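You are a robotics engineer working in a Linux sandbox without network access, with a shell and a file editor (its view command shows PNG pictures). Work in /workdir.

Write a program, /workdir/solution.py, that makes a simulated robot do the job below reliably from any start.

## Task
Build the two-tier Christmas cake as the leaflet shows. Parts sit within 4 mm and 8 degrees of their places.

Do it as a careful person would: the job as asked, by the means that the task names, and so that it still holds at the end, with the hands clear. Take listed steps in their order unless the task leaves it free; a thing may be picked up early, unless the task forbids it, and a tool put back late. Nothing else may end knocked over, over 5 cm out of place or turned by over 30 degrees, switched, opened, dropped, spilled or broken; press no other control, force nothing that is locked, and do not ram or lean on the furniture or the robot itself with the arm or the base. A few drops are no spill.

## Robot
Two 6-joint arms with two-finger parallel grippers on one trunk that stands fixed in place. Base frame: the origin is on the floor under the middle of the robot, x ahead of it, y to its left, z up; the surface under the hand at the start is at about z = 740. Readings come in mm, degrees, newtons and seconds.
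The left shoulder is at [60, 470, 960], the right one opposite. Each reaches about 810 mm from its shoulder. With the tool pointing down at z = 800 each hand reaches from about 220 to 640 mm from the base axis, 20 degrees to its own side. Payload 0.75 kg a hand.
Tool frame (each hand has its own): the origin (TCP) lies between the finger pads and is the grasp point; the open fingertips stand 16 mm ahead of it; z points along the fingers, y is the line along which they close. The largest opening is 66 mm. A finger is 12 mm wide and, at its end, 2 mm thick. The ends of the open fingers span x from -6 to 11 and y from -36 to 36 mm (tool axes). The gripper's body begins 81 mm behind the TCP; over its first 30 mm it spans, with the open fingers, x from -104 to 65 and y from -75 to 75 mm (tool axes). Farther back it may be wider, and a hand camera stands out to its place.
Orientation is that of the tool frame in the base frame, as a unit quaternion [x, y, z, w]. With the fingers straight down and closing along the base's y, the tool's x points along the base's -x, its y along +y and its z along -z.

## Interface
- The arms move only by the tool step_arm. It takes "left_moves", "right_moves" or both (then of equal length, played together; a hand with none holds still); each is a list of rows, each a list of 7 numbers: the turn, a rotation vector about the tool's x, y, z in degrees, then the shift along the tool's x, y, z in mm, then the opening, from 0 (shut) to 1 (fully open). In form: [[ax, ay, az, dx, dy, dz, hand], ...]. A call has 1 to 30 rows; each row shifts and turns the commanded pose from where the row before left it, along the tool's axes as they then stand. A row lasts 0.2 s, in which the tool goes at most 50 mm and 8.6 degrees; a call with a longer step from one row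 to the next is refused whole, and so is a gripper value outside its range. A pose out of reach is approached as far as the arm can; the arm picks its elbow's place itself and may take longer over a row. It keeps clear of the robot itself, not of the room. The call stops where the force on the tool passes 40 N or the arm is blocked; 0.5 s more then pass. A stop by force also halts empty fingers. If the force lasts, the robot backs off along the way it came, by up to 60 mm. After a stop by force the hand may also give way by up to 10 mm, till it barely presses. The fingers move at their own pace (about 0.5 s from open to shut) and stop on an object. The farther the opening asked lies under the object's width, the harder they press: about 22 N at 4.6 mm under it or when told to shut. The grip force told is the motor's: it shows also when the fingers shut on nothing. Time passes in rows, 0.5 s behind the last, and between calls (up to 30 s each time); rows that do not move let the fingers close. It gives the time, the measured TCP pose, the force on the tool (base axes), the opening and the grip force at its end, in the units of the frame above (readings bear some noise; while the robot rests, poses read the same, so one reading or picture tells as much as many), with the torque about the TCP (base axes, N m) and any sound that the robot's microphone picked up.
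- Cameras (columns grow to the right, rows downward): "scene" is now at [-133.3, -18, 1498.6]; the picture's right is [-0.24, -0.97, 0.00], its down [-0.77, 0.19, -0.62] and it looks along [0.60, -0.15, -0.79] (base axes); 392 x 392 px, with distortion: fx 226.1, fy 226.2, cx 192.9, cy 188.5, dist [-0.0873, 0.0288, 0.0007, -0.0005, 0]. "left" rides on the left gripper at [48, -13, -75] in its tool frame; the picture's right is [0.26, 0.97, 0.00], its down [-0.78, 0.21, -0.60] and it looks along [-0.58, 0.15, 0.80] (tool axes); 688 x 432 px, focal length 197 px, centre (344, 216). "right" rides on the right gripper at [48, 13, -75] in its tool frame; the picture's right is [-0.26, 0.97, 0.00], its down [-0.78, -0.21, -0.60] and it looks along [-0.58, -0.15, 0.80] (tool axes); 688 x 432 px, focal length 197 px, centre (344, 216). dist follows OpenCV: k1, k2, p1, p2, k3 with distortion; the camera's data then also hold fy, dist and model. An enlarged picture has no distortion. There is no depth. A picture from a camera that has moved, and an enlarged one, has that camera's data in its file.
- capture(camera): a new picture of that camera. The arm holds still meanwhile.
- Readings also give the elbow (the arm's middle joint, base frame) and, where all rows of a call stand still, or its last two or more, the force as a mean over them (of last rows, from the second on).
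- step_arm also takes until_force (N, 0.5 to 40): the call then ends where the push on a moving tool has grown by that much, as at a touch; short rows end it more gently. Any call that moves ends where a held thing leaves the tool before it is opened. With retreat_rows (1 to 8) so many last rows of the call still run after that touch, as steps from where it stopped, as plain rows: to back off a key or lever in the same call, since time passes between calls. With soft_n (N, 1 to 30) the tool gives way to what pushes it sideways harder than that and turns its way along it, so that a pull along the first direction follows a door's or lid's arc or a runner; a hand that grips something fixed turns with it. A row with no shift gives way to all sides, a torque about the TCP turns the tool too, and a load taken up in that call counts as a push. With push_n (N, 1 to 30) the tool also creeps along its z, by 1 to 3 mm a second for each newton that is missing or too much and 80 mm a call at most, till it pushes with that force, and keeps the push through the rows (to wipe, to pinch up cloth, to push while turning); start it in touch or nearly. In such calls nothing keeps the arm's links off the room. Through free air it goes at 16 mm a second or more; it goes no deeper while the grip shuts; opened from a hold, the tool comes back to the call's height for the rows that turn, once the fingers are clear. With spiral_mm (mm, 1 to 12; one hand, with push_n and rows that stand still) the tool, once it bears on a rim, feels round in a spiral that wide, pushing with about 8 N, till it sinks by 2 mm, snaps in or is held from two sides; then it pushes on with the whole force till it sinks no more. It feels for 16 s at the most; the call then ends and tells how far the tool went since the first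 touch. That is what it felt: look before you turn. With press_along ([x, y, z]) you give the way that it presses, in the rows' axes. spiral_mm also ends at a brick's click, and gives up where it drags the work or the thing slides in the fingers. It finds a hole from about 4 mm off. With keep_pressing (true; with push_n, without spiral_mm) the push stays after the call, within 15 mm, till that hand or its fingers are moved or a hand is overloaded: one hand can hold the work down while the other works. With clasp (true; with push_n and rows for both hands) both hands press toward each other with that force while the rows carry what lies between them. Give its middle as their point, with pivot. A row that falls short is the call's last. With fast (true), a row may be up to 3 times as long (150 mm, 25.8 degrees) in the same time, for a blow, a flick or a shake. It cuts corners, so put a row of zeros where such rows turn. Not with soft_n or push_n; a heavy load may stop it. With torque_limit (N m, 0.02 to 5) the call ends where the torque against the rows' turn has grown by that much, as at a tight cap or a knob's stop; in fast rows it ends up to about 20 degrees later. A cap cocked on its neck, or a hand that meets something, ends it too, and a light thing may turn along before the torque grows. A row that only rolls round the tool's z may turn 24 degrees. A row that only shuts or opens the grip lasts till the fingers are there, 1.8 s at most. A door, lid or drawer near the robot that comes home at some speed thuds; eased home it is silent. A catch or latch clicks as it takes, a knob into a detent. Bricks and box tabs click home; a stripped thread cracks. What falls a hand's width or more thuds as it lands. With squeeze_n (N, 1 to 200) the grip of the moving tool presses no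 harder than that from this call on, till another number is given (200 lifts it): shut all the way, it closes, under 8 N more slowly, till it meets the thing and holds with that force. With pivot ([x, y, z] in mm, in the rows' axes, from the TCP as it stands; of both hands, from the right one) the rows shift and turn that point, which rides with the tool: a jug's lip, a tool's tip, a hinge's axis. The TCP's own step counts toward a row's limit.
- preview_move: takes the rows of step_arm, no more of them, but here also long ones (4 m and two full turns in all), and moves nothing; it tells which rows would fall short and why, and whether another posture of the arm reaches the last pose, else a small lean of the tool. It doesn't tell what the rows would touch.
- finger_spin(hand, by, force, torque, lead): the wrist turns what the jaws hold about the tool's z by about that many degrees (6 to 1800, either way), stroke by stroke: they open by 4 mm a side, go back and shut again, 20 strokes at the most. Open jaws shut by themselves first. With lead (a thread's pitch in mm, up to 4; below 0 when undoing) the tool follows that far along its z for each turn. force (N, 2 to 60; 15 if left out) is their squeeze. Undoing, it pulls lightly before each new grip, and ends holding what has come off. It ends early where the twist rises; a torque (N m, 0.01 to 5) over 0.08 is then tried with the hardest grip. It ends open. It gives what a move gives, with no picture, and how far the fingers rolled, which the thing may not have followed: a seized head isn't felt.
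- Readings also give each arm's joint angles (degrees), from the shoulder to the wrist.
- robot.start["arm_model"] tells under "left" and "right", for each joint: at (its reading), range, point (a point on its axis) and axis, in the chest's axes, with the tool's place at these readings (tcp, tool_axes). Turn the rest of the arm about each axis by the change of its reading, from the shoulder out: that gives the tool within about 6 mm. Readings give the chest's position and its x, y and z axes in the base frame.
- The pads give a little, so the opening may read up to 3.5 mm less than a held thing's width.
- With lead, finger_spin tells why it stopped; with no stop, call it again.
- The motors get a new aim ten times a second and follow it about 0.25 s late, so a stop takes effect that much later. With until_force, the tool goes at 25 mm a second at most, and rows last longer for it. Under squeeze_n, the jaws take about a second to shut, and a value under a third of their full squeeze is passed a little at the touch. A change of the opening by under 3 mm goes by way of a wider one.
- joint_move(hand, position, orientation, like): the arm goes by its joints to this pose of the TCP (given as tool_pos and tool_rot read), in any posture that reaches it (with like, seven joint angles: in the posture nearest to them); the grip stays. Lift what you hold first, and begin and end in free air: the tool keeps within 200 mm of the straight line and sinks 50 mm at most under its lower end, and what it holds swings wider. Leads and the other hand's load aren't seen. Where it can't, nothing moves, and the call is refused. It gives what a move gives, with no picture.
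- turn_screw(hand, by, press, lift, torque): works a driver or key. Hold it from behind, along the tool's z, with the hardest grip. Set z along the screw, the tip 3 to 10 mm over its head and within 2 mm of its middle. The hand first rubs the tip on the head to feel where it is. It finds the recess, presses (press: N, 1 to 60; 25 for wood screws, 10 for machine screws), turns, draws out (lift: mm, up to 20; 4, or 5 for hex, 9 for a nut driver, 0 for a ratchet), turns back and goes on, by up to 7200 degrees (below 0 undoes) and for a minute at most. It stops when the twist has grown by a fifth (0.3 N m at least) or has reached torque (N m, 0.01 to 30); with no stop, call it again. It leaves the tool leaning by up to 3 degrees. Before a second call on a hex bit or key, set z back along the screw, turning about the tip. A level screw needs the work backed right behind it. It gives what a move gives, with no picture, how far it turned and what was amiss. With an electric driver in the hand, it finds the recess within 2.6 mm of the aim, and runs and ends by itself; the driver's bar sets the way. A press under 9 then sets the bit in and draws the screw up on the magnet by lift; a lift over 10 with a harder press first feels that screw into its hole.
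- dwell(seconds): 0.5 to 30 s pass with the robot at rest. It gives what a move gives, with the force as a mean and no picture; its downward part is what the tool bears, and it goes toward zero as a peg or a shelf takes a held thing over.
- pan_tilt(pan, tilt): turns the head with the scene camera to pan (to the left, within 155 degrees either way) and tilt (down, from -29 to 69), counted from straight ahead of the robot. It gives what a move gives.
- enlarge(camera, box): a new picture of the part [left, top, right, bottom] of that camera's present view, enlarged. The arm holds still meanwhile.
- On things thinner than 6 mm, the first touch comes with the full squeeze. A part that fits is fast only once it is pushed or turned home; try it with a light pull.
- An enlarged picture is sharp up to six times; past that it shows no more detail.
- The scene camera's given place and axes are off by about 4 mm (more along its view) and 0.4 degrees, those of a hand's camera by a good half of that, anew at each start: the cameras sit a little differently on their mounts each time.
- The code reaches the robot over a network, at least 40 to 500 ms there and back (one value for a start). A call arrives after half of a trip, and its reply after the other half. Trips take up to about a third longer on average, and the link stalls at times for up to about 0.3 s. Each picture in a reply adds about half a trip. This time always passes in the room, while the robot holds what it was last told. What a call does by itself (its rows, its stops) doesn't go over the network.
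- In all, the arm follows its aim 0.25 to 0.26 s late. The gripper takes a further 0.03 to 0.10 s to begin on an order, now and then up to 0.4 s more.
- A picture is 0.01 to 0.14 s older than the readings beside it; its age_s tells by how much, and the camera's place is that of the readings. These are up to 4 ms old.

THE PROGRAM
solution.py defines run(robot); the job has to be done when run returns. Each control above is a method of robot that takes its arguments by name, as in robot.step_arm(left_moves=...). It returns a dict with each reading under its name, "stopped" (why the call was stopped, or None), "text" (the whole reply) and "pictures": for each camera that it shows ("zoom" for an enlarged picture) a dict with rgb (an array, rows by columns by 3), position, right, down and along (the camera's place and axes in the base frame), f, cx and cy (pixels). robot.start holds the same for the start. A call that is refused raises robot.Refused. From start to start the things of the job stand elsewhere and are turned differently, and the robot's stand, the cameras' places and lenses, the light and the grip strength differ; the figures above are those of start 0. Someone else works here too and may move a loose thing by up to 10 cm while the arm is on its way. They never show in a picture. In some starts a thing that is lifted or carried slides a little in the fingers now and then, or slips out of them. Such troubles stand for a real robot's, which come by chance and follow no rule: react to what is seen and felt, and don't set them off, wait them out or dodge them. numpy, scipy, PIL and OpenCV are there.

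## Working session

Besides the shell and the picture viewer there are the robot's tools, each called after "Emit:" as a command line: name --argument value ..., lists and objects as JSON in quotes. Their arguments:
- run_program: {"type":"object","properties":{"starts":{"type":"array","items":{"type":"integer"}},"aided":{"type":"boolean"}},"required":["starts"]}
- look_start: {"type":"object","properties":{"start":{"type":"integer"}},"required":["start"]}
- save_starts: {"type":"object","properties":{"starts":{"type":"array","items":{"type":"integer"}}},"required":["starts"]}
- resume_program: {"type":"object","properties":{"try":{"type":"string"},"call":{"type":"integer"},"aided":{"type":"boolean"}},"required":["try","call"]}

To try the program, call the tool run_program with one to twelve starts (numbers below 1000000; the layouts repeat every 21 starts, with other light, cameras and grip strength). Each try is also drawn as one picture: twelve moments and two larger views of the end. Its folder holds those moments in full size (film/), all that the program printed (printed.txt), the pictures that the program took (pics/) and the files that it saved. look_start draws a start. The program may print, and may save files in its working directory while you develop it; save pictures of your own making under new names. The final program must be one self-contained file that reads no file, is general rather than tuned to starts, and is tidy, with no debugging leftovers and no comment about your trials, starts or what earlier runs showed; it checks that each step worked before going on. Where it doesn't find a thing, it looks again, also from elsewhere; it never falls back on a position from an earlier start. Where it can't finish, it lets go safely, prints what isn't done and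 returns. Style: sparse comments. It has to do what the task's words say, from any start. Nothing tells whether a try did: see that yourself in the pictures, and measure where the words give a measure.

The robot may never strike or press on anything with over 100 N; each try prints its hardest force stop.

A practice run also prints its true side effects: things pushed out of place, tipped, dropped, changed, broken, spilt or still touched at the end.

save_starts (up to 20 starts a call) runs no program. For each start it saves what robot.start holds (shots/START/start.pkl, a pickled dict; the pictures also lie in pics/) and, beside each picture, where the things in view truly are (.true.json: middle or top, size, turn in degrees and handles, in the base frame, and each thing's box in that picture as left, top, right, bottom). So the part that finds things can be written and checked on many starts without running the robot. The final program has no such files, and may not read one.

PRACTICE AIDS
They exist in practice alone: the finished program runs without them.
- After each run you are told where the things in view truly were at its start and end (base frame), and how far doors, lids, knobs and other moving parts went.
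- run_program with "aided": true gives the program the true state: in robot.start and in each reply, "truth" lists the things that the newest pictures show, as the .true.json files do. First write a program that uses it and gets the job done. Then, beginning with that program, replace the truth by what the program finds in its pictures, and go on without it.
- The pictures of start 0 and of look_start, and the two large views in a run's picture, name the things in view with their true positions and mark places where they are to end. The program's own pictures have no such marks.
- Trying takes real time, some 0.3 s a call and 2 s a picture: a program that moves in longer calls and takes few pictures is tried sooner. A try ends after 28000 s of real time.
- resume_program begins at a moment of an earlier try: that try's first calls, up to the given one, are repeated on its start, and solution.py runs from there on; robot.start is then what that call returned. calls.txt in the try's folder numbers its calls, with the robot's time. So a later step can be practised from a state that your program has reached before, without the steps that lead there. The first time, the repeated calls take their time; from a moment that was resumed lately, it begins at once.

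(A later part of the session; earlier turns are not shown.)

```bash
cd /workdir; cat > sheet0.py <<'E'
import pickle, numpy as np, cv2, json
ims=[]
for s in range(21):
    d=pickle.load(open(f'shots/{s}/start.pkl','rb'))
    im=d['pictures']['scene']['rgb'][80:290,:].copy()
    cv2.putText(im,str(s),(5,20),0,0.7,(255,0,0),2)
    ims.append(im)
    print(s,d['left_tool_pos'],d['right_tool_pos'],d['head pan, tilt'],d['pictures']['scene']['position'])
    seen={}
    for c in ['scene','left','right']:
        for t in json.load(open(f'shots/{s}/pics/000_{c}.true.json'))['things']:
            seen[(t['name'],tuple(t['centre']))]=t
    for k in sorted(seen): 
        t=seen[k]; print('    ',t['name'],t['centre'],t['size'],t['yaw'],t['tilt'])
ims+= [ims[0]*0]*3
rows=[np.hstack(ims[i:i+4]) for i in range(0,24,4)]
cv2.imwrite('pics/sheet0.png',np.vstack(rows)[:,:,::-1])
E
python3 sheet0.py
```

```text
0 [325.5, 139.6, 1045.7] [324.9, -140.5, 1025.9] [-13.7, 51.9] [-133.3  -18.  1498.6]
     cake candle [338.0, 106.0, 776.0] [15.0, 15.0, 67.0] -90.0 3
     cake candle [338.0, 158.0, 776.0] [15.0, 15.0, 67.0] -90.0 3
     cake candle [340.0, 56.0, 776.0] [15.0, 15.0, 67.0] -90.0 4
     cake dowel [550.0, 2.0, 807.0] [12.0, 12.0, 128.0] -90.0 0
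     cake dowel [550.0, 54.0, 807.0] [12.0, 12.0, 128.0] -90.0 0
     cake dowel [550.0, 106.0, 807.0] [12.0, 12.0, 128.0] -90.0 0
     cake dowel [550.0, 158.0, 807.0] [12.0, 12.0, 128.0] -90.0 0
     cake pillar [359.0, 238.0, 752.0] [27.0, 27.0, 50.0] -10.0 90
     cake pillar [491.0, 95.0, 783.0] [27.0, 27.0, 50.0] -172.0 0
     cake pillar [620.0, 178.0, 765.0] [27.0, 27.0, 50.0] 33.0 0
     cake pillar [633.0, 94.0, 765.0] [27.0, 27.0, 50.0] -99.0 0
     large iced cake [486.0, -165.0, 778.0] [210.0, 210.0, 76.0] -93.0 0
     sugar fir [269.0, 214.0, 762.0] [23.0, 23.0, 44.0] 161.0 0
     sugar fir [511.0, 239.0, 748.0] [23.0, 23.0, 44.0] 45.0 109
     sugar fir [557.0, 215.0, 762.0] [23.0, 23.0, 44.0] -169.0 0
     sugar fir [598.0, 224.0, 762.0] [23.0, 23.0, 44.0] -168.0 0
1 [299.9, 188.8, 1097.4] [339.7, -98.4, 1015.5] [-2.6, 48.4] [-127.7   -3.5 1503.4]
     cake candle [388.0, 156.0, 776.0] [15.0, 15.0, 67.0] -90.0 3
     cake candle [388.0, 208.0, 776.0] [15.0, 15.0, 67.0] -90.0 3
     cake candle [390.0, 106.0, 776.0] [15.0, 15.0, 67.0] -90.0 3
     cake dowel [600.0, 52.0, 807.0] [12.0, 12.0, 128.0] -90.0 0
     cake dowel [600.0, 104.0, 807.0] [12.0, 12.0, 128.0] -90.0 0
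     cake dowel [600.0, 156.0, 807.0] [12.0, 12.0, 128.0] -90.0 0
     cake dowel [600.0, 208.0, 807.0] [12.0, 12.0, 128.0] -90.0 0
     cake pillar [334.0, 61.0, 765.0] [27.0, 27.0, 50.0] 116.0 0
     cake pillar [379.0, 302.0, 765.0] [27.0, 27.0, 50.0] -134.0 0
     cake pillar [485.0, 211.0, 783.0] [27.0, 27.0, 50.0] -20.0 0
     cake pillar [550.0, 95.0, 783.0] [27.0, 27.0, 50.0] 5.0 0
     large iced cake [547.0, -105.0, 778.0] [210.0, 210.0, 76.0] -92.0 0
     sugar fir [319.0, 223.0, 762.0] [23.0, 23.0, 44.0] 77.0 0
     sugar fir [320.0, 136.0, 762.0] [23.0, 23.0, 44.0] 107.0 0
     sugar fir [516.0, 299.0, 762.0] [23.0, 23.0, 44.0] 133.0 0
     sugar fir [661.0, 241.0, 762.0] [23.0, 23.0, 44.0] -50.0 0
2 [322.8, 145.6, 1030.5] [328.2, -132.5, 1004.9] [-7.3, 49.3] [-129.2  -10.  1502.1]
     cake candle [388.0, 106.0, 776.0] [15.0, 15.0, 67.0] -90.0 3
     cake candle [388.0, 158.0, 776.0] [15.0, 15.0, 67.0] -90.0 3
     cake candle [390.0, 56.0, 776.0] [15.0, 15.0, 67.0] -90.0 4
     cake dowel [600.0, 2.0, 807.0] [12.0, 12.0, 128.0] -90.0 0
     cake dowel [600.0, 54.0, 807.0] [12.0, 12.0, 128.0] -90.0 0
     cake dowel [600.0, 106.0, 807.0] [12.0, 12.0, 128.0] -90.0 0
     cake dowel [600.0, 158.0, 807.0] [12.0, 12.0, 128.0] -90.0 0
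     cake pillar [440.0, 109.0, 783.0] [27.0, 27.0, 50.0] -60.0 0
     cake pillar [521.0, 144.0, 783.0] [27.0, 27.0, 50.0] -54.0 0
     cake pillar [616.0, 234.0, 765.0] [27.0, 27.0, 50.0] -55.0 0
     cake pillar [674.0, 198.0, 765.0] [27.0, 27.0, 50.0] -26.0 0
     large iced cake [545.0, -164.0, 778.0] [210.0, 210.0, 76.0] -84.0 0
     sugar fir [356.0, 244.0, 762.0] [23.0, 23.0, 44.0] 147.0 0
     sugar fir [397.0, -98.0, 762.0] [23.0, 23.0, 44.0] 100.0 0
     sugar fir [421.0, 234.0, 762.0] [23.0, 23.0, 44.0] -62.0 0
     sugar fir [473.0, 249.0, 762.0] [23.0, 23.0, 44.0] 80.0 0
3 [334.5, 115.5, 1034.0] [318.3, -154.9, 1031.8] [-10.2, 55.9] [-136.2  -12.6 1493.5]
     cake candle [388.0, 56.0, 776.0] [15.0, 15.0, 67.0] -90.0 3
     cake candle [388.0, 108.0, 776.0] [15.0, 15.0, 67.0] -90.0 3
     cake candle [390.0, 6.0, 776.0] [15.0, 15.0, 67.0] -90.0 3
     cake dowel [600.0, -48.0, 807.0] [12.0, 12.0, 128.0] -90.0 0
     cake dowel [600.0, 4.0, 807.0] [12.0, 12.0, 128.0] -90.0 0
     cake dowel [600.0, 56.0, 807.0] [12.0, 12.0, 128.0] -90.0 0
     cake dowel [600.0, 108.0, 807.0] [12.0, 12.0, 128.0] -90.0 0
     cake pillar [374.0, -106.0, 765.0] [27.0, 27.0, 50.0] -114.0 0
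     cake pillar [508.0, -2.0, 783.0] [27.0, 27.0, 50.0] 88.0 0
     cake pillar [537.0, 207.0, 765.0] [27.0, 27.0, 50.0] -4.0 0
     cake pillar [677.0, 160.0, 765.0] [27.0, 27.0, 50.0] -35.0 0
     large iced cake [579.0, -210.0, 778.0] [210.0, 210.0, 76.0] -90.0 0
     sugar fir [312.0, 7.0, 762.0] [23.0, 23.0, 44.0] 108.0 0
     sugar fir [400.0, 183.0, 762.0] [23.0, 23.0, 44.0] 163.0 0
     sugar fir [447.0, -2.0, 780.0] [23.0, 23.0, 44.0] 92.0 0
     sugar fir [533.0, 164.0, 762.0] [23.0, 23.0, 44.0] -24.0 0
4 [345.2, 80.5, 980.6] [378.8, -254.5, 1028.7] [-18.9, 49.9] [-133.3  -25.2 1501.4]
     cake candle [388.0, 6.0, 776.0] [15.0, 15.0, 67.0] -90.0 3
     cake candle [388.0, 58.0, 776.0] [15.0, 15.0, 67.0] -90.0 3
     cake candle [390.0, -44.0, 776.0] [15.0, 15.0, 67.0] -90.0 3
     cake dowel [600.0, -98.0, 807.0] [12.0, 12.0, 128.0] -90.0 0
     cake dowel [600.0, -46.0, 807.0] [12.0, 12.0, 128.0] -90.0 0
     cake dowel [600.0, 6.0, 807.0] [12.0, 12.0, 128.0] -90.0 0
     cake dowel [600.0, 58.0, 807.0] [12.0, 12.0, 128.0] -90.0 0
     cake pillar [327.0, -102.0, 765.0] [27.0, 27.0, 50.0] 95.0 0
     cake pillar [412.0, 114.0, 765.0] [27.0, 27.0, 50.0] -157.0 0
     cake pillar [551.0, 34.0, 783.0] [27.0, 27.0, 50.0] -101.0 0
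     cake pillar [634.0, -31.0, 783.0] [27.0, 27.0, 50.0] -168.0 0
     large iced cake [566.0, -272.0, 778.0] [210.0, 210.0, 76.0] -95.0 0
     sugar fir [317.0, 59.0, 762.0] [23.0, 23.0, 44.0] 72.0 0
     sugar fir [329.0, 13.0, 762.0] [23.0, 23.0, 44.0] -71.0 0
     sugar fir [456.0, 113.0, 762.0] [23.0, 23.0, 44.0] -83.0 0
     sugar fir [601.0, 142.0, 762.0] [23.0, 23.0, 44.0] -60.0 0
5 [280.6, 72.5, 1056.5] [418.0, -248.4, 1005.0] [-6.9, 58.4] [-138.4   -8.3 1490.5]
     cake candle [388.0, 56.0, 776.0] [15.0, 15.0, 67.0] -90.0 3
     cake candle [388.0, 108.0, 776.0] [15.0, 15.0, 67.0] -90.0 3
     cake candle [390.0, 6.0, 776.0] [15.0, 15.0, 67.0] -90.0 4
     cake dowel [600.0, -48.0, 807.0] [12.0, 12.0, 128.0] -90.0 0
     cake dowel [600.0, 4.0, 807.0] [12.0, 12.0, 128.0] -90.0 0
     cake dowel [600.0, 56.0, 807.0] [12.0, 12.0, 128.0] -90.0 0
     cake dowel [600.0, 108.0, 807.0] [12.0, 12.0, 128.0] -90.0 0
     cake pillar [339.0, 151.0, 765.0] [27.0, 27.0, 50.0] 145.0 0
     cake pillar [396.0, -115.0, 765.0] [27.0, 27.0, 50.0] 84.0 0
     cake pillar [446.0, -30.0, 783.0] [27.0, 27.0, 50.0] -166.0 0
     cake pillar [555.0, -30.0, 783.0] [27.0, 27.0, 50.0] -124.0 0
     large iced cake [569.0, -209.0, 778.0] [210.0, 210.0, 76.0] -94.0 0
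     sugar fir [314.0, 21.0, 762.0] [23.0, 23.0, 44.0] 45.0 0
     sugar fir [405.0, 194.0, 748.0] [23.0, 23.0, 44.0] -140.0 109
     sugar fir [532.0, 178.0, 762.0] [23.0, 23.0, 44.0] -93.0 0
     sugar fir [584.0, 161.0, 762.0] [23.0, 23.0, 44.0] 106.0 0
6 [342.9, 88.2, 1014.0] [397.6, -271.5, 1011.0] [-13.6, 61.0] [-142.8  -15.5 1487.3]
     cake candle [388.0, 56.0, 776.0] [15.0, 15.0, 67.0] -90.0 3
     cake candle [388.0, 108.0, 776.0] [15.0, 15.0, 67.0] -90.0 3
     cake candle [390.0, 6.0, 776.0] [15.0, 15.0, 67.0] -90.0 3
     cake dowel [600.0, -48.0, 807.0] [12.0, 12.0, 128.0] -90.0 0
     cake dowel [600.0, 4.0, 807.0] [12.0, 12.0, 128.0] -90.0 0
     cake dowel [600.0, 56.0, 807.0] [12.0, 12.0, 128.0] -90.0 0
     cake dowel [600.0, 108.0, 807.0] [12.0, 12.0, 128.0] -90.0 0
     cake pillar [438.0, 0.0, 783.0] [27.0, 27.0, 50.0] -89.0 0
     cake pillar [472.0, 100.0, 783.0] [27.0, 27.0, 50.0] -143.0 0
     cake pillar [506.0, 205.0, 765.0] [27.0, 27.0, 50.0] -132.0 0
     cake pillar [622.0, 186.0, 765.0] [27.0, 27.0, 50.0] -106.0 0
     large iced cake [553.0, -226.0, 778.0] [210.0, 210.0, 76.0] -95.0 0
     sugar fir [317.0, 37.0, 762.0] [23.0, 23.0, 44.0] -25.0 0
     sugar fir [330.0, 167.0, 762.0] [23.0, 23.0, 44.0] -143.0 0
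     sugar fir [416.0, 171.0, 762.0] [23.0, 23.0, 44.0] -91.0 0
     sugar fir [659.0, -50.0, 762.0] [23.0, 23.0, 44.0] 18.0 0
7 [348.4, 65.3, 1033.0] [353.4, -303.1, 1051.0] [-4.8, 50.3] [-129.8   -6.5 1500.7]
     cake candle [338.0, 6.0, 776.0] [15.0, 15.0, 67.0] -90.0 3
     cake candle [338.0, 58.0, 776.0] [15.0, 15.0, 67.0] -90.0 3
     cake candle [340.0, -44.0, 776.0] [15.0, 15.0, 67.0] -90.0 3
     cake dowel [550.0, -98.0, 807.0] [12.0, 12.0, 128.0] -90.0 0
     cake dowel [550.0, -46.0, 807.0] [12.0, 12.0, 128.0] -90.0 0
     cake dowel [550.0, 6.0, 807.0] [12.0, 12.0, 128.0] -90.0 0
     cake dowel [550.0, 58.0, 807.0] [12.0, 12.0, 128.0] -90.0 0
     cake pillar [284.0, -156.0, 765.0] [27.0, 27.0, 50.0] 39.0 0
     cake pillar [359.0, 110.0, 765.0] [27.0, 27.0, 50.0] 53.0 0
     cake pillar [466.0, 133.0, 752.0] [27.0, 27.0, 50.0] -8.0 90
     cake pillar [542.0, 105.0, 765.0] [27.0, 27.0, 50.0] 172.0 0
     large iced cake [531.0, -282.0, 778.0] [210.0, 210.0, 76.0] -88.0 0
     sugar fir [319.0, 155.0, 762.0] [23.0, 23.0, 44.0] -7.0 0
     sugar fir [374.0, -60.0, 780.0] [23.0, 23.0, 44.0] -90.0 0
     sugar fir [439.0, -46.0, 780.0] [23.0, 23.0, 44.0] 138.0 0
     sugar fir [611.0, 24.0, 762.0] [23.0, 23.0, 44.0] 13.0 0
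8 [353.4, 683.9, 1015.5] [295.8, -194.3, 1110.7] [-11.0, 49.0] [-129.7  -15.1 1502.6]
     cake candle [388.0, 56.0, 776.0] [15.0, 15.0, 67.0] -90.0 3
     cake candle [388.0, 108.0, 776.0] [15.0, 15.0, 67.0] -90.0 3
     cake candle [390.0, 6.0, 776.0] [15.0, 15.0, 67.0] -90.0 3
     cake dowel [600.0, -48.0, 807.0] [12.0, 12.0, 128.0] -90.0 0
     cake dowel [600.0, 4.0, 807.0] [12.0, 12.0, 128.0] -90.0 0
     cake dowel [600.0, 56.0, 807.0] [12.0, 12.0, 128.0] -90.0 0
     cake dowel [600.0, 108.0, 807.0] [12.0, 12.0, 128.0] -90.0 0
     cake pillar [311.0, -48.0, 765.0] [27.0, 27.0, 50.0] 153.0 0
     cake pillar [328.0, 64.0, 765.0] [27.0, 27.0, 50.0] 107.0 0
     cake pillar [342.0, 180.0, 765.0] [27.0, 27.0, 50.0] 12.0 0
     cake pillar [660.0, 85.0, 765.0] [27.0, 27.0, 50.0] 65.0 0
     large iced cake [563.0, -217.0, 778.0] [210.0, 210.0, 76.0] -95.0 0
     sugar fir [317.0, -132.0, 762.0] [23.0, 23.0, 44.0] 124.0 0
     sugar fir [472.0, 107.0, 780.0] [23.0, 23.0, 44.0] -138.0 0
     sugar fir [601.0, 165.0, 762.0] [23.0, 23.0, 44.0] -24.0 0
     sugar fir [651.0, 171.0, 762.0] [23.0, 23.0, 44.0] 146.0 0
9 [311.1, 169.5, 1067.9] [312.8, -167.0, 1088.9] [-12.9, 46.6] [-128.2  -18.1 1505.9]
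     cake candle [338.0, 106.0, 776.0] [15.0, 15.0, 67.0] -90.0 3
     cake candle [338.0, 158.0, 776.0] [15.0, 15.0, 67.0] -90.0 3
     cake candle [340.0, 56.0, 776.0] [15.0, 15.0, 67.0] -90.0 4
     cake dowel [550.0, 2.0, 807.0] [12.0, 12.0, 128.0] -90.0 0
     cake dowel [550.0, 54.0, 807.0] [12.0, 12.0, 128.0] -90.0 0
     cake dowel [550.0, 106.0, 807.0] [12.0, 12.0, 128.0] -90.0 0
     cake dowel [550.0, 158.0, 807.0] [12.0, 12.0, 128.0] -90.0 0
     cake pillar [351.0, -82.0, 765.0] [27.0, 27.0, 50.0] -85.0 0
     cake pillar [392.0, 116.0, 783.0] [27.0, 27.0, 50.0] -2.0 0
     cake pillar [401.0, 253.0, 765.0] [27.0, 27.0, 50.0] 51.0 0
     cake pillar [452.0, 211.0, 765.0] [27.0, 27.0, 50.0] -32.0 0
     large iced cake [525.0, -154.0, 778.0] [210.0, 210.0, 76.0] -89.0 0
     sugar fir [278.0, 195.0, 762.0] [23.0, 23.0, 44.0] -96.0 0
     sugar fir [279.0, 24.0, 762.0] [23.0, 23.0, 44.0] -38.0 0
     sugar fir [431.0, 57.0, 780.0] [23.0, 23.0, 44.0] -126.0 0
     sugar fir [526.0, 216.0, 762.0] [23.0, 23.0, 44.0] -120.0 0
10 [369.1, 296.2, 1007.9] [345.9, -74.7, 981.3] [-6.5, 42.2] [-123.2   -9.6 1512.2]
     cake candle [388.0, 206.0, 776.0] [15.0, 15.0, 67.0] -90.0 3
     cake candle [388.0, 258.0, 776.0] [15.0, 15.0, 67.0] -90.0 3
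     cake candle [390.0, 156.0, 776.0] [15.0, 15.0, 67.0] -90.0 3
     cake dowel [600.0, 102.0, 807.0] [12.0, 12.0, 128.0] -90.0 0
     cake dowel [600.0, 154.0, 807.0] [12.0, 12.0, 128.0] -90.0 0
     cake dowel [600.0, 206.0, 807.0] [12.0, 12.0, 128.0] -90.0 0
     cake dowel [600.0, 258.0, 807.0] [12.0, 12.0, 128.0] -90.0 0
     cake pillar [344.0, 30.0, 765.0] [27.0, 27.0, 50.0] 116.0 0
     cake pillar [535.0, 144.0, 783.0] [27.0, 27.0, 50.0] -174.0 0
     cake pillar [630.0, 337.0, 765.0] [27.0, 27.0, 50.0] 46.0 0
     cake pillar [678.0, 141.0, 765.0] [27.0, 27.0, 50.0] -77.0 0
     large iced cake [565.0, -67.0, 778.0] [210.0, 210.0, 76.0] -88.0 0
     sugar fir [311.0, 280.0, 762.0] [23.0, 23.0, 44.0] 65.0 0
     sugar fir [317.0, 221.0, 762.0] [23.0, 23.0, 44.0] -11.0 0
     sugar fir [428.0, 173.0, 780.0] [23.0, 23.0, 44.0] -123.0 0
     sugar fir [540.0, 325.0, 762.0] [23.0, 23.0, 44.0] 174.0 0
11 [330.3, 714.1, 1057.6] [325.6, -138.0, 1011.3] [-16.0, 60.3] [-142.6  -18.5 1488.2]
     cake candle [338.0, 106.0, 776.0] [15.0, 15.0, 67.0] -90.0 3
     cake candle [338.0, 158.0, 776.0] [15.0, 15.0, 67.0] -90.0 3
     cake candle [340.0, 56.0, 776.0] [15.0, 15.0, 67.0] -90.0 3
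     cake dowel [550.0, 2.0, 807.0] [12.0, 12.0, 128.0] -90.0 0
     cake dowel [550.0, 54.0, 807.0] [12.0, 12.0, 128.0] -90.0 0
     cake dowel [550.0, 106.0, 807.0] [12.0, 12.0, 128.0] -90.0 0
     cake dowel [550.0, 158.0, 807.0] [12.0, 12.0, 128.0] -90.0 0
     cake pillar [410.0, 235.0, 765.0] [27.0, 27.0, 50.0] 8.0 0
     cake pillar [448.0, 60.0, 783.0] [27.0, 27.0, 50.0] -177.0 0
     cake pillar [612.0, 68.0, 765.0] [27.0, 27.0, 50.0] 129.0 0
     cake pillar [613.0, 218.0, 765.0] [27.0, 27.0, 50.0] 114.0 0
     large iced cake [509.0, -175.0, 778.0] [210.0, 210.0, 76.0] -87.0 0
     sugar fir [250.0, 170.0, 748.0] [23.0, 23.0, 44.0] 125.0 109
     sugar fir [279.0, -14.0, 762.0] [23.0, 23.0, 44.0] -135.0 0
     sugar fir [460.0, 245.0, 762.0] [23.0, 23.0, 44.0] 141.0 0
     sugar fir [468.0, 137.0, 780.0] [23.0, 23.0, 44.0] 54.0 0
12 [382.3, 169.0, 981.2] [324.1, -142.8, 1057.8] [-7.8, 44.2] [-124.9  -11.2 1509.4]
     cake candle [338.0, 106.0, 776.0] [15.0, 15.0, 67.0] -90.0 3
     cake candle [338.0, 158.0, 776.0] [15.0, 15.0, 67.0] -90.0 3
     cake candle [340.0, 56.0, 776.0] [15.0, 15.0, 67.0] -90.0 4
     cake dowel [550.0, 2.0, 807.0] [12.0, 12.0, 128.0] -90.0 0
     cake dowel [550.0, 54.0, 807.0] [12.0, 12.0, 128.0] -90.0 0
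     cake dowel [550.0, 106.0, 807.0] [12.0, 12.0, 128.0] -90.0 0
     cake dowel [550.0, 158.0, 807.0] [12.0, 12.0, 128.0] -90.0 0
     cake pillar [275.0, 129.0, 765.0] [27.0, 27.0, 50.0] -118.0 0
     cake pillar [392.0, 86.0, 783.0] [27.0, 27.0, 50.0] 83.0 0
     cake pillar [404.0, -3.0, 783.0] [27.0, 27.0, 50.0] 23.0 0
     cake pillar [634.0, 75.0, 765.0] [27.0, 27.0, 50.0] 91.0 0
     large iced cake [505.0, -164.0, 778.0] [210.0, 210.0, 76.0] -85.0 0
     sugar fir [289.0, 230.0, 762.0] [23.0, 23.0, 44.0] -88.0 0
     sugar fir [308.0, -80.0, 748.0] [23.0, 23.0, 44.0] -7.0 109
     sugar fir [350.0, -83.0, 762.0] [23.0, 23.0, 44.0] -3.0 0
     sugar fir [606.0, 234.0, 762.0] [23.0, 23.0, 44.0] 21.0 0
13 [330.4, 713.8, 1040.9] [387.1, -158.6, 982.0] [-13.4, 55.4] [-136.6  -16.8 1494.2]
     cake candle [388.0, 106.0, 776.0] [15.0, 15.0, 67.0] -90.0 3
     cake candle [388.0, 158.0, 776.0] [15.0, 15.0, 67.0] -90.0 3
     cake candle [390.0, 56.0, 776.0] [15.0, 15.0, 67.0] -90.0 3
     cake dowel [600.0, 2.0, 807.0] [12.0, 12.0, 128.0] -90.0 0
     cake dowel [600.0, 54.0, 807.0] [12.0, 12.0, 128.0] -90.0 0
     cake dowel [600.0, 106.0, 807.0] [12.0, 12.0, 128.0] -90.0 0
     cake dowel [600.0, 158.0, 807.0] [12.0, 12.0, 128.0] -90.0 0
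     cake pillar [313.0, -31.0, 751.0] [27.0, 27.0, 50.0] -87.0 93
     cake pillar [392.0, -264.0, 765.0] [27.0, 27.0, 50.0] -173.0 0
     cake pillar [406.0, 211.0, 765.0] [27.0, 27.0, 50.0] -157.0 0
     cake pillar [648.0, 217.0, 752.0] [27.0, 27.0, 50.0] -35.0 90
     large iced cake [541.0, -180.0, 778.0] [210.0, 210.0, 76.0] -89.0 0
     sugar fir [466.0, 236.0, 762.0] [23.0, 23.0, 44.0] 169.0 0
     sugar fir [558.0, 90.0, 780.0] [23.0, 23.0, 44.0] -74.0 0
     sugar fir [612.0, 256.0, 762.0] [23.0, 23.0, 44.0] -103.0 0
     sugar fir [658.0, 31.0, 762.0] [23.0, 23.0, 44.0] 4.0 0
14 [345.3, 78.5, 1023.1] [312.9, -277.2, 1082.2] [-10.6, 60.2] [-141.   -12.3 1488.3]
     cake candle [388.0, 6.0, 776.0] [15.0, 15.0, 67.0] -90.0 3
     cake candle [388.0, 58.0, 776.0] [15.0, 15.0, 67.0] -90.0 3
     cake candle [390.0, -44.0, 776.0] [15.0, 15.0, 67.0] -90.0 3
     cake dowel [600.0, -98.0, 807.0] [12.0, 12.0, 128.0] -90.0 0
     cake dowel [600.0, -46.0, 807.0] [12.0, 12.0, 128.0] -90.0 0
     cake dowel [600.0, 6.0, 807.0] [12.0, 12.0, 128.0] -90.0 0
     cake dowel [600.0, 58.0, 807.0] [12.0, 12.0, 128.0] -90.0 0
     cake pillar [314.0, 10.0, 765.0] [27.0, 27.0, 50.0] 147.0 0
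     cake pillar [348.0, -171.0, 765.0] [27.0, 27.0, 50.0] -78.0 0
     cake pillar [399.0, 108.0, 765.0] [27.0, 27.0, 50.0] 127.0 0
     cake pillar [502.0, 146.0, 765.0] [27.0, 27.0, 50.0] -108.0 0
     large iced cake [557.0, -274.0, 778.0] [210.0, 210.0, 76.0] -94.0 0
     sugar fir [353.0, 146.0, 762.0] [23.0, 23.0, 44.0] -170.0 0
     sugar fir [448.0, -6.0, 780.0] [23.0, 23.0, 44.0] -54.0 0
     sugar fir [554.0, 56.0, 780.0] [23.0, 23.0, 44.0] 64.0 0
     sugar fir [672.0, 67.0, 762.0] [23.0, 23.0, 44.0] -90.0 0
15 [261.2, 126.8, 1097.9] [346.3, -73.8, 1004.7] [-5.7, 45.6] [-125.7   -8.2 1507.3]
     cake candle [338.0, 156.0, 776.0] [15.0, 15.0, 67.0] -90.0 3
     cake candle [338.0, 208.0, 776.0] [15.0, 15.0, 67.0] -90.0 3
     cake candle [340.0, 106.0, 776.0] [15.0, 15.0, 67.0] -90.0 3
     cake dowel [550.0, 52.0, 807.0] [12.0, 12.0, 128.0] -90.0 0
     cake dowel [550.0, 104.0, 807.0] [12.0, 12.0, 128.0] -90.0 0
     cake dowel [550.0, 156.0, 807.0] [12.0, 12.0, 128.0] -90.0 0
     cake dowel [550.0, 208.0, 807.0] [12.0, 12.0, 128.0] -90.0 0
     cake pillar [321.0, 280.0, 765.0] [27.0, 27.0, 50.0] -102.0 0
     cake pillar [384.0, 122.0, 783.0] [27.0, 27.0, 50.0] 47.0 0
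     cake pillar [428.0, 206.0, 783.0] [27.0, 27.0, 50.0] -114.0 0
     cake pillar [480.0, 52.0, 783.0] [27.0, 27.0, 50.0] -90.0 0
     large iced cake [516.0, -112.0, 778.0] [210.0, 210.0, 76.0] -83.0 0
     sugar fir [259.0, 147.0, 748.0] [23.0, 23.0, 44.0] -38.0 109
     sugar fir [293.0, -45.0, 762.0] [23.0, 23.0, 44.0] 149.0 0
     sugar fir [460.0, 263.0, 762.0] [23.0, 23.0, 44.0] -3.0 0
     sugar fir [514.0, 170.0, 780.0] [23.0, 23.0, 44.0] -98.0 0
16 [262.4, 123.6, 1089.8] [323.0, -144.9, 1007.2] [-14.5, 55.5] [-137.   -18.1 1493.9]
     cake candle [360.0, 102.0, 776.0] [15.0, 15.0, 67.0] -90.0 3
     cake candle [361.0, 154.0, 776.0] [15.0, 15.0, 67.0] -90.0 3
     cake candle [362.0, 52.0, 776.0] [15.0, 15.0, 67.0] -91.0 4
     cake dowel [571.0, -4.0, 807.0] [12.0, 12.0, 128.0] -91.0 0
     cake dowel [571.0, 48.0, 807.0] [12.0, 12.0, 128.0] -91.0 0
     cake dowel [572.0, 100.0, 807.0] [12.0, 12.0, 128.0] -91.0 0
     cake dowel [572.0, 152.0, 807.0] [12.0, 12.0, 128.0] -91.0 0
     cake pillar [314.0, 219.0, 765.0] [27.0, 27.0, 50.0] -89.0 0
     cake pillar [434.0, 23.0, 783.0] [27.0, 27.0, 50.0] -91.0 0
     cake pillar [631.0, 191.0, 765.0] [27.0, 27.0, 50.0] 126.0 0
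     cake pillar [653.0, 67.0, 752.0] [27.0, 27.0, 50.0] -101.0 90
     large iced cake [530.0, -167.0, 778.0] [210.0, 210.0, 76.0] -90.0 0
     sugar fir [259.0, -5.0, 748.0] [23.0, 23.0, 44.0] 85.0 109
     sugar fir [350.0, -96.0, 762.0] [23.0, 23.0, 44.0] -27.0 0
     sugar fir [360.0, 219.0, 762.0] [23.0, 23.0, 44.0] -171.0 0
     sugar fir [659.0, 145.0, 748.0] [23.0, 23.0, 44.0] 54.0 109
17 [322.1, 146.2, 1018.1] [334.3, -115.2, 982.1] [-12.4, 52.2] [-133.1  -16.3 1498.2]
     cake candle [338.0, 107.0, 776.0] [15.0, 15.0, 67.0] -90.0 3
     cake candle [338.0, 158.0, 776.0] [15.0, 15.0, 67.0] -90.0 3
     cake candle [340.0, 56.0, 776.0] [15.0, 15.0, 67.0] -90.0 3
     cake dowel [550.0, 2.0, 807.0] [12.0, 12.0, 128.0] -90.0 0
     cake dowel [550.0, 54.0, 807.0] [12.0, 12.0, 128.0] -90.0 0
     cake dowel [550.0, 106.0, 807.0] [12.0, 12.0, 128.0] -90.0 0
     cake dowel [550.0, 158.0, 807.0] [12.0, 12.0, 128.0] -90.0 0
     cake pillar [282.0, 25.0, 765.0] [27.0, 27.0, 50.0] 140.0 0
     cake pillar [483.0, 152.0, 783.0] [27.0, 27.0, 50.0] 128.0 0
     cake pillar [516.0, 232.0, 752.0] [27.0, 27.0, 50.0] 166.0 90
     cake pillar [615.0, 132.0, 765.0] [27.0, 27.0, 50.0] -45.0 0
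     large iced cake [501.0, -162.0, 778.0] [210.0, 210.0, 76.0] -95.0 0
     sugar fir [281.0, 105.0, 762.0] [23.0, 23.0, 44.0] -9.0 0
     sugar fir [366.0, 225.0, 762.0] [23.0, 23.0, 44.0] 51.0 0
     sugar fir [397.0, 100.0, 780.0] [23.0, 23.0, 44.0] 89.0 0
     sugar fir [584.0, 10.0, 780.0] [23.0, 23.0, 44.0] 49.0 0
18 [336.3, 110.3, 981.1] [260.6, -127.4, 1079.9] [-12.7, 52.3] [-133.3  -16.6 1498. ]
     cake candle [388.0, 56.0, 776.0] [15.0, 15.0, 67.0] -90.0 3
     cake candle [388.0, 108.0, 776.0] [15.0, 15.0, 67.0] -90.0 3
     cake candle [390.0, 6.0, 776.0] [15.0, 15.0, 67.0] -90.0 3
     cake dowel [600.0, -48.0, 807.0] [12.0, 12.0, 128.0] -90.0 0
     cake dowel [600.0, 4.0, 807.0] [12.0, 12.0, 128.0] -90.0 0
     cake dowel [600.0, 56.0, 807.0] [12.0, 12.0, 128.0] -90.0 0
     cake dowel [600.0, 108.0, 807.0] [12.0, 12.0, 128.0] -90.0 0
     cake pillar [313.0, -13.0, 765.0] [27.0, 27.0, 50.0] -146.0 0
     cake pillar [333.0, 77.0, 765.0] [27.0, 27.0, 50.0] -118.0 0
     cake pillar [558.0, 198.0, 765.0] [27.0, 27.0, 50.0] 63.0 0
     cake pillar [623.0, 167.0, 765.0] [27.0, 27.0, 50.0] 29.0 0
     large iced cake [570.0, -231.0, 778.0] [210.0, 210.0, 76.0] -89.0 0
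     sugar fir [341.0, -120.0, 762.0] [23.0, 23.0, 44.0] 132.0 0
     sugar fir [393.0, 171.0, 762.0] [23.0, 23.0, 44.0] 5.0 0
     sugar fir [448.0, 121.0, 780.0] [23.0, 23.0, 44.0] 7.0 0
     sugar fir [567.0, 9.0, 780.0] [23.0, 23.0, 44.0] -161.0 0
19 [374.4, 187.2, 1011.3] [343.2, -85.2, 980.7] [-12.4, 46.0] [-127.5  -17.4 1506.7]
     cake candle [338.0, 156.0, 776.0] [15.0, 15.0, 67.0] -90.0 3
     cake candle [338.0, 208.0, 776.0] [15.0, 15.0, 67.0] -90.0 3
     cake candle [340.0, 106.0, 776.0] [15.0, 15.0, 67.0] -90.0 3
     cake dowel [550.0, 52.0, 807.0] [12.0, 12.0, 128.0] -90.0 0
     cake dowel [550.0, 104.0, 807.0] [12.0, 12.0, 128.0] -90.0 0
     cake dowel [550.0, 156.0, 807.0] [12.0, 12.0, 128.0] -90.0 0
     cake dowel [550.0, 208.0, 807.0] [12.0, 12.0, 128.0] -90.0 0
     cake pillar [274.0, 8.0, 752.0] [27.0, 27.0, 50.0] 113.0 90
     cake pillar [426.0, 170.0, 783.0] [27.0, 27.0, 50.0] 147.0 0
     cake pillar [536.0, 291.0, 765.0] [27.0, 27.0, 50.0] -124.0 0
     cake pillar [615.0, 137.0, 765.0] [27.0, 27.0, 50.0] 139.0 0
     large iced cake [517.0, -108.0, 778.0] [210.0, 210.0, 76.0] -93.0 0
     sugar fir [276.0, 144.0, 762.0] [23.0, 23.0, 44.0] -35.0 0
     sugar fir [281.0, 84.0, 762.0] [23.0, 23.0, 44.0] -97.0 0
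     sugar fir [288.0, 247.0, 762.0] [23.0, 23.0, 44.0] 169.0 0
     sugar fir [586.0, 187.0, 780.0] [23.0, 23.0, 44.0] -74.0 0
20 [326.4, 718.4, 1044.9] [331.7, -123.2, 1010.1] [-13.8, 58.9] [-140.4  -16.4 1489.8]
     cake candle [338.0, 106.0, 776.0] [15.0, 15.0, 67.0] -90.0 3
     cake candle [338.0, 158.0, 776.0] [15.0, 15.0, 67.0] -90.0 3
     cake candle [340.0, 56.0, 776.0] [15.0, 15.0, 67.0] -90.0 3
     cake dowel [550.0, 2.0, 807.0] [12.0, 12.0, 128.0] -90.0 0
     cake dowel [550.0, 54.0, 807.0] [12.0, 12.0, 128.0] -90.0 0
     cake dowel [550.0, 106.0, 807.0] [12.0, 12.0, 128.0] -90.0 0
     cake dowel [550.0, 158.0, 807.0] [12.0, 12.0, 128.0] -90.0 0
     cake pillar [272.0, 40.0, 765.0] [27.0, 27.0, 50.0] 58.0 0
     cake pillar [293.0, 208.0, 765.0] [27.0, 27.0, 50.0] 90.0 0
     cake pillar [491.0, 167.0, 783.0] [27.0, 27.0, 50.0] 92.0 0
     cake pillar [638.0, 118.0, 765.0] [27.0, 27.0, 50.0] -42.0 0
     large iced cake [517.0, -157.0, 778.0] [210.0, 210.0, 76.0] -93.0 0
     sugar fir [405.0, 117.0, 780.0] [23.0, 23.0, 44.0] -94.0 0
     sugar fir [435.0, 227.0, 762.0] [23.0, 23.0, 44.0] -79.0 0
     sugar fir [494.0, 41.0, 780.0] [23.0, 23.0, 44.0] 52.0 0
     sugar fir [627.0, 205.0, 762.0] [23.0, 23.0, 44.0] 142.0 0
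```

View /workdir/pics/sheet0.png

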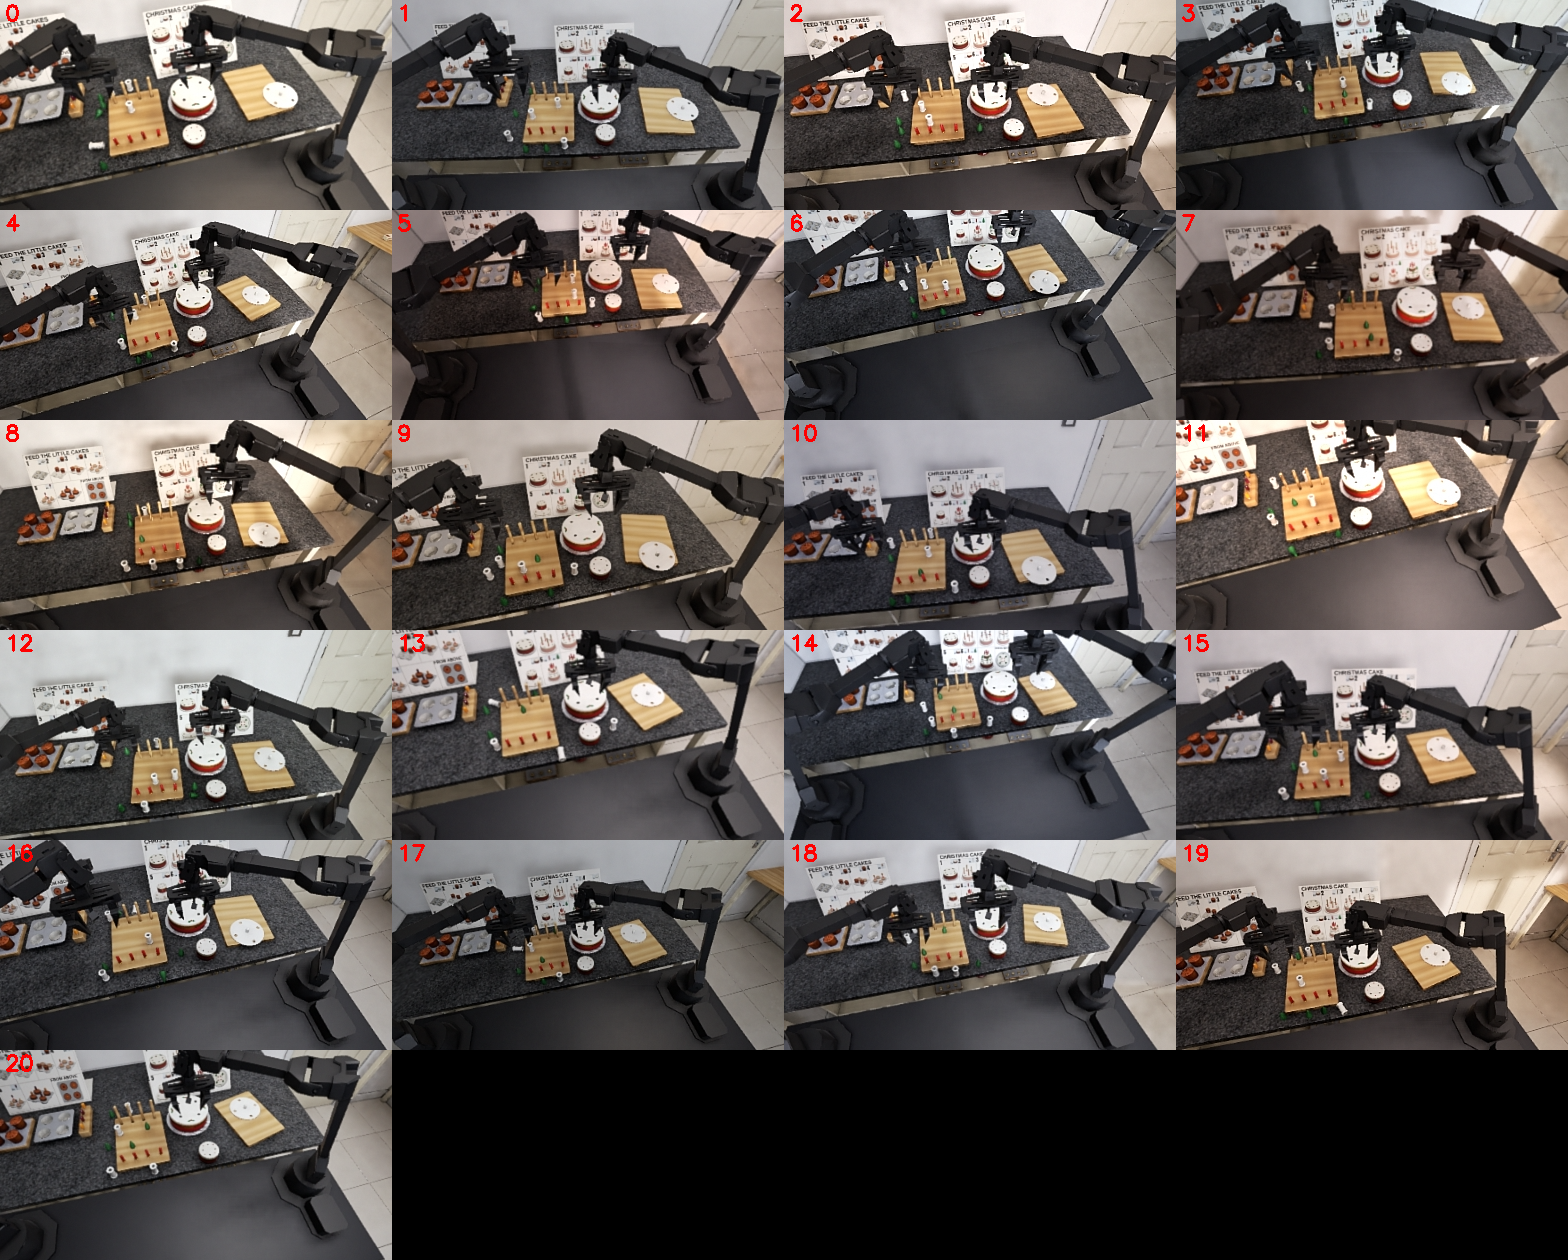

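```bash
cd /workdir; mkdir -p dev; cat > solution.py <<'E'
import numpy as np, cv2, pickle, time
from scipy.spatial.transform import Rotation as Rot

def run(robot):
    st = robot.start
    def goto(r, hand, pos, R=None):
        p=np.array(r[hand+'_tool_pos']); R0=Rot.from_quat(r[hand+'_tool_rot'])
        R1=R0 if R is None else R
        n=int(max(np.linalg.norm(np.array(pos)-p)/40, np.degrees((R0.inv()*R1).magnitude())/8,1))+1
        rv=(R0.inv()*R1).as_rotvec()/n
        rows=[];Rc=R0
        for i in range(n):
            rows.append(list(np.degrees(rv))+list(Rc.inv().apply((np.array(pos)-p)/n))+[1.0]); Rc=Rc*Rot.from_rotvec(rv)
        return robot.step_arm(**{hand+'_moves':rows})
    r=goto(st,'left',[300,600,1050])
    print(r['text'], r['pictures'].keys(), r.keys())
    r=goto(r,'right',[300,-650,1050])
    r=robot.pan_tilt(pan=-10,tilt=45)
    print(r['text'], r['pictures'].keys())
    r=robot.capture(camera='scene')
    print(r['text'], r.get('truth'))
    sc=r['pictures']['scene']
    def px(P):
        d=np.array(P)-sc['position']; return sc['cx']+sc['f']*d@sc['right']/(d@sc['along']), sc['cy']+sc['f']*d@sc['down']/(d@sc['along'])
    for P,h in [([720,-170,860],55),([486,-165,800],35),([450,80,780],60),([330,-150,780],33),([450,-450,780],50),([450,-100,780],130)]:
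        u,v=px(P)
        z=robot.enlarge(camera='scene',box=[int(u-h),int(v-h),int(u+h),int(v+h)])
        print(z['text'],{k:(v if k!='rgb' else v.shape) for k,v in z['pictures']['zoom'].items()})
    r=goto(r,'right',[450,-160,950])
    r=robot.capture(camera='right')
    for box in [[250,200,450,400],[280,100,410,230]]:
        z=robot.enlarge(camera='right',box=box)
        print(z['text'],{k:(v if k!='rgb' else v.shape) for k,v in z['pictures']['zoom'].items()})
E
```

```text
(no output)
```

Emit:
run_program --starts '[0]' --aided true

```text
start 0: the program crashed; ended at 13 s after 10 calls; force stops 0; side effects: none; picture: runs/004_start0/film.png
truly, at the start (base frame, mm): large iced cake middle [486.0, -165.0, 778.0], turned -93.0 degrees; cake dowel middle [550.0, 158.0, 807.0], turned -90.0 degrees; cake pillar middle [633.0, 94.0, 765.0], turned -99.0 degrees; sugar fir middle [269.0, 214.0, 762.0], turned 161.0 degrees; cake candle middle [338.0, 158.0, 776.0], turned -90.0 degrees; cake dowel middle [550.0, 106.0, 807.0], turned -90.0 degrees; cake pillar middle [359.0, 238.0, 752.0], turned -10.0 degrees; sugar fir middle [511.0, 239.0, 748.0], turned 45.0 degrees; cake candle middle [338.0, 106.0, 776.0], turned -90.0 degrees; cake dowel middle [550.0, 54.0, 807.0], turned -90.0 degrees; cake pillar middle [620.0, 178.0, 765.0], turned 33.0 degrees; sugar fir middle [598.0, 224.0, 762.0], turned -168.0 degrees; cake candle middle [340.0, 56.0, 776.0], turned -90.0 degrees; cake dowel middle [550.0, 2.0, 807.0], turned -90.0 degrees; cake pillar middle [491.0, 95.0, 783.0], turned -172.0 degrees; sugar fir middle [557.0, 215.0, 762.0], turned -169.0 degrees
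truly, at the end (base frame, mm): large iced cake middle [486.0, -165.0, 778.0], turned -93.0 degrees; cake dowel middle [550.0, 158.0, 807.0], turned -90.0 degrees; cake pillar middle [633.0, 94.0, 765.0], turned -99.0 degrees; sugar fir middle [269.0, 214.0, 762.0], turned 161.0 degrees; cake candle middle [338.0, 158.0, 776.0], turned -90.0 degrees; cake dowel middle [550.0, 106.0, 807.0], turned -90.0 degrees; cake pillar middle [359.0, 238.0, 752.0], turned -10.0 degrees; sugar fir middle [511.0, 239.0, 748.0], turned 45.0 degrees; cake candle middle [338.0, 106.0, 776.0], turned -90.0 degrees; cake dowel middle [550.0, 54.0, 807.0], turned -90.0 degrees; cake pillar middle [620.0, 178.0, 765.0], turned 33.0 degrees; sugar fir middle [598.0, 224.0, 762.0], turned -168.0 degrees; cake candle middle [340.0, 56.0, 776.0], turned -90.0 degrees; cake dowel middle [550.0, 2.0, 807.0], turned -90.0 degrees; cake pillar middle [491.0, 95.0, 783.0], turned -172.0 degrees; sugar fir middle [557.0, 215.0, 762.0], turned -169.0 degrees
.0, 'tilt': 0, 'foot_top_z': [758.0, 808.0]}, {'name': 'sugar fir', 'centre': [557.0, 215.0, 762.0], 'size': [23.0, 23.0, 44.0], 'yaw': -169.0, 'tilt': 0, 'foot_top_z': [740.0, 784.0]}]
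3.50 times; it has an f, cx and cy of its own {'position': array([-126.1,  -14.4, 1508.2]), 'right': array([-0.1756, -0.9845,  0.    ]), 'down': array([-0.6958,  0.1241, -0.7075]), 'along': array([ 0.6965, -0.1242, -0.7067]), 'f': 791.1, 'cx': 195.3, 'cy': 312.3, 'age_s': 0.047, 'rgb': (392, 392, 3)}
5.56 times; it has an f, cx and cy of its own {'position': array([-126.1,  -14.4, 1508.2]), 'right': array([-0.1756, -0.9845,  0.    ]), 'down': array([-0.6958,  0.1241, -0.7075]), 'along': array([ 0.6965, -0.1242, -0.7067]), 'f': 1257.7, 'cx': 144.7, 'cy': 120.2, 'age_s': 0.04, 'rgb': (392, 392, 3)}
3.17 times; it has an f, cx and cy of its own {'position': array([-126.1,  -14.4, 1508.2]), 'right': array([-0.1756, -0.9845,  0.    ]), 'down': array([-0.6958,  0.1241, -0.7075]), 'along': array([ 0.6965, -0.1242, -0.7067]), 'f': 717.0, 'cx': 356.0, 'cy': 92.6, 'age_s': 0.027, 'rgb': (392, 392, 3)}
5.85 times; it has an f, cx and cy of its own {'position': array([-126.1,  -14.4, 1508.2]), 'right': array([-0.1756, -0.9845,  0.    ]), 'down': array([-0.6958,  0.1241, -0.7075]), 'along': array([ 0.6965, -0.1242, -0.7067]), 'f': 1321.6, 'cx': 112.2, 'cy': -85.1, 'age_s': 0.054, 'rgb': (392, 392, 3)}
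3.76 times; it has an f, cx and cy of its own {'position': array([-126.1,  -14.4, 1508.2]), 'right': array([-0.1756, -0.9845,  0.    ]), 'down': array([-0.6958,  0.1241, -0.7075]), 'along': array([ 0.6965, -0.1242, -0.7067]), 'f': 851.1, 'cx': -98.4, 'cy': 143.5, 'age_s': 0.054, 'rgb': (392, 392, 3)}
1.43 times; it has an f, cx and cy of its own {'position': array([-126.1,  -14.4, 1508.2]), 'right': array([-0.1756, -0.9845,  0.    ]), 'down': array([-0.6958,  0.1241, -0.7075]), 'along': array([ 0.6965, -0.1242, -0.7067]), 'f': 322.4, 'cx': 203.2, 'cy': 158.2, 'age_s': 0.038, 'rgb': (392, 392, 3)}
Traceback (most recent call last):
  File "solution.py", line 29, in run
    r=goto(r,'right',[450,-160,950])
  File "solution.py", line 7, in goto
    p=np.array(r[hand+'_tool_pos']); R0=Rot.from_quat(r[hand+'_tool_rot'])
               ~^^^^^^^^^^^^^^^^^^
KeyError: 'right_tool_pos'
```

```bash
cd /workdir/runs/004_start0; ls . pics; head -c 3000 printed.txt; cat calls.txt; cd pics; python3 -c "
import cv2,glob,numpy as np
fs=sorted(glob.glob('*zoom*.png')); print(fs)
ims=[cv2.resize(cv2.imread(f),(600,600),interpolation=cv2.INTER_CUBIC) for f in fs]
cv2.imwrite('/workdir/pics/a.png',np.vstack([np.hstack(ims[:3]),np.hstack(ims[3:6])]))"
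```

```text
.:
calls.txt
film
film.png
pics
printed.txt
solution.py

pics:
000_left.json
000_left.png
000_right.json
000_right.png
000_scene.json
000_scene.png
005_scene.json
005_scene.png
006_zoom.json
006_zoom.png
007_zoom.json
007_zoom.png
008_zoom.json
008_zoom.png
009_zoom.json
009_zoom.png
010_zoom.json
010_zoom.png
011_zoom.json
011_zoom.png
clock: 3.2
left_tool_pos: [296.8, 596.6, 1046.4]
left_tool_rot: [0.002, 1.0, -0.004, -0.003]
left_force: [-4.9, -2.6, -3.1]
left_moment: [-0.11, 0.25, 0.03]
left_gripper_width: 66.0
left_grip_force: 0.0
left_joint angles: [-28.3, -16.6, 0.0, 110.1, 0.3, 87.2, -28.5]
left_elbow: [34.8, 455.9, 1264.1]
right_tool_pos: [324.8, -140.5, 1025.9]
right_tool_rot: [-0.001, 1.0, -0.005, -0.003]
right_force: [0.3, 1.5, 0.4]
right_moment: [0.02, -0.03, 0.0]
right_gripper_width: 66.0
right_grip_force: 0.1
right_joint angles: [51.2, 13.0, 0.0, 79.6, 0.0, 88.1, 51.1]
right_elbow: [136.8, -369.2, 1238.3]
left joints allow a turn about the tool's z of: [140.0, -200.0]
chest position: [0.1, 0.0, 960.0]
chest axes: [[1.0, 0.0, 0.0], [0.0, 1.0, 0.0], [0.0, 0.0, 1.0]]
head pan, tilt: [-13.7, 51.9] dict_keys([]) dict_keys(['stopped', 'text', 'clock', 'left_tool_pos', 'left_tool_rot', 'left_force', 'left_moment', 'left_gripper_width', 'left_grip_force', 'left_joint angles', 'left_elbow', 'right_tool_pos', 'right_tool_rot', 'right_force', 'right_moment', 'right_gripper_width', 'right_grip_force', 'right_joint angles', 'right_elbow', "left joints allow a turn about the tool's z of", 'chest position', 'chest axes', 'head pan, tilt', 'truth', 'pictures'])
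clock: 8.2
left_tool_pos: [297.0, 598.9, 1047.4]
left_tool_rot: [0.0, 1.0, -0.004, -0.002]
left_force: [-2.1, -2.0, -0.7]
left_moment: [-0.04, 0.19, 0.03]
left_gripper_width: 66.0
left_grip_force: 0.0
left_joint angles: [-28.8, -16.5, 0.0, 109.8, 0.3, 87.1, -28.9]
left_elbow: [34.8, 455.9, 1264.1]
right_tool_pos: [297.2, -647.9, 1045.8]
right_tool_rot: [0.0, 1.0, 0.006, 0.0]
right_force: [-5.4, 3.9, -4.7]
right_moment: [-0.14, -0.2, -0.03]
right_gripper_width: 66.0
right_grip_force: 0.1
right_joint angles: [-37.2, -11.5, 0.0, 105.4, 0.5, 86.5, -37.3]
right_elbow: [59.9, -470.0, 1267.0]
chest position: [0.1, 0.0, 960.0]
chest axes: [[1.0, 0.0, 0.0], [0.0, 1.0, 0.0], [0.0, 0.0, 1.0]]
head pan, tilt: [-10.1, 45.0] dict_keys([])
taken [{'name': 'large iced cake', 'centre': [486.0, -165.0, 778.0], 'size': [210.0, 210.0, 76.0], 'yaw': -93.0, 'tilt': 0, 'foot_top_z': [740.0, 816.0]}, {'name': 'cake dowel', 'centre': [550.0, 158.0, 807.0], 'size': [12.0, 12.0, 128.0], 'yaw': -90.0, 'tilt': 0, 'foot_top_z': [743.0, 871.0]}, {'name': 'cake pillar', 'centre': [633.0, 94.0, 765.0], 'size': [27.0, 27.0, 50.0], 'yaw': -99.0, 'tilt': 0, 'foot_top_z': [740.0, 790.0]}, {'name': 'sugar fir', 'centre': [269.0, 214.0, 762.0], 'size': [23.0, 23.0, 44.0], 'yaw': 161.0, 'tilt': 0, 'foot_top_z': [740.0, 784.0]}, {'name': 'cake candle', 'centre': [338.0, 158.0, 776.0], 'size': [15.0, 15.0, 67.0], 'yaw': -90.0, 'tilt': 3, 'foot_top_z': [743.0, 810.0]}, {'name': 'cake dowel', 'centre': [550.0, 106.0, 807.0], 'size': [12.0, 12.0, 128.0], 'yaw': -90.0, 'tilt': 0, 'foot_top_z': [743.0, 871.0]}, {'name': 'cake pillar', 'centre': [359.0, 238.0, 752.0], 'size': [27.0, 27.0, 50.0], 'yaw': -10.0, 'tilt': 90, 'foot_top_z': [735.0, 770.0]}, {'name': 'sugar fi1 3.2 s step_arm
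2 6.7 s step_arm
3 8.2 s pan_tilt
4 8.6 s capture
5 9.3 s enlarge
6 9.9 s enlarge
7 10.6 s enlarge
8 11.4 s enlarge
9 12.1 s enlarge
10 12.7 s enlarge
['006_zoom.png', '007_zoom.png', '008_zoom.png', '009_zoom.png', '010_zoom.png', '011_zoom.png']
```

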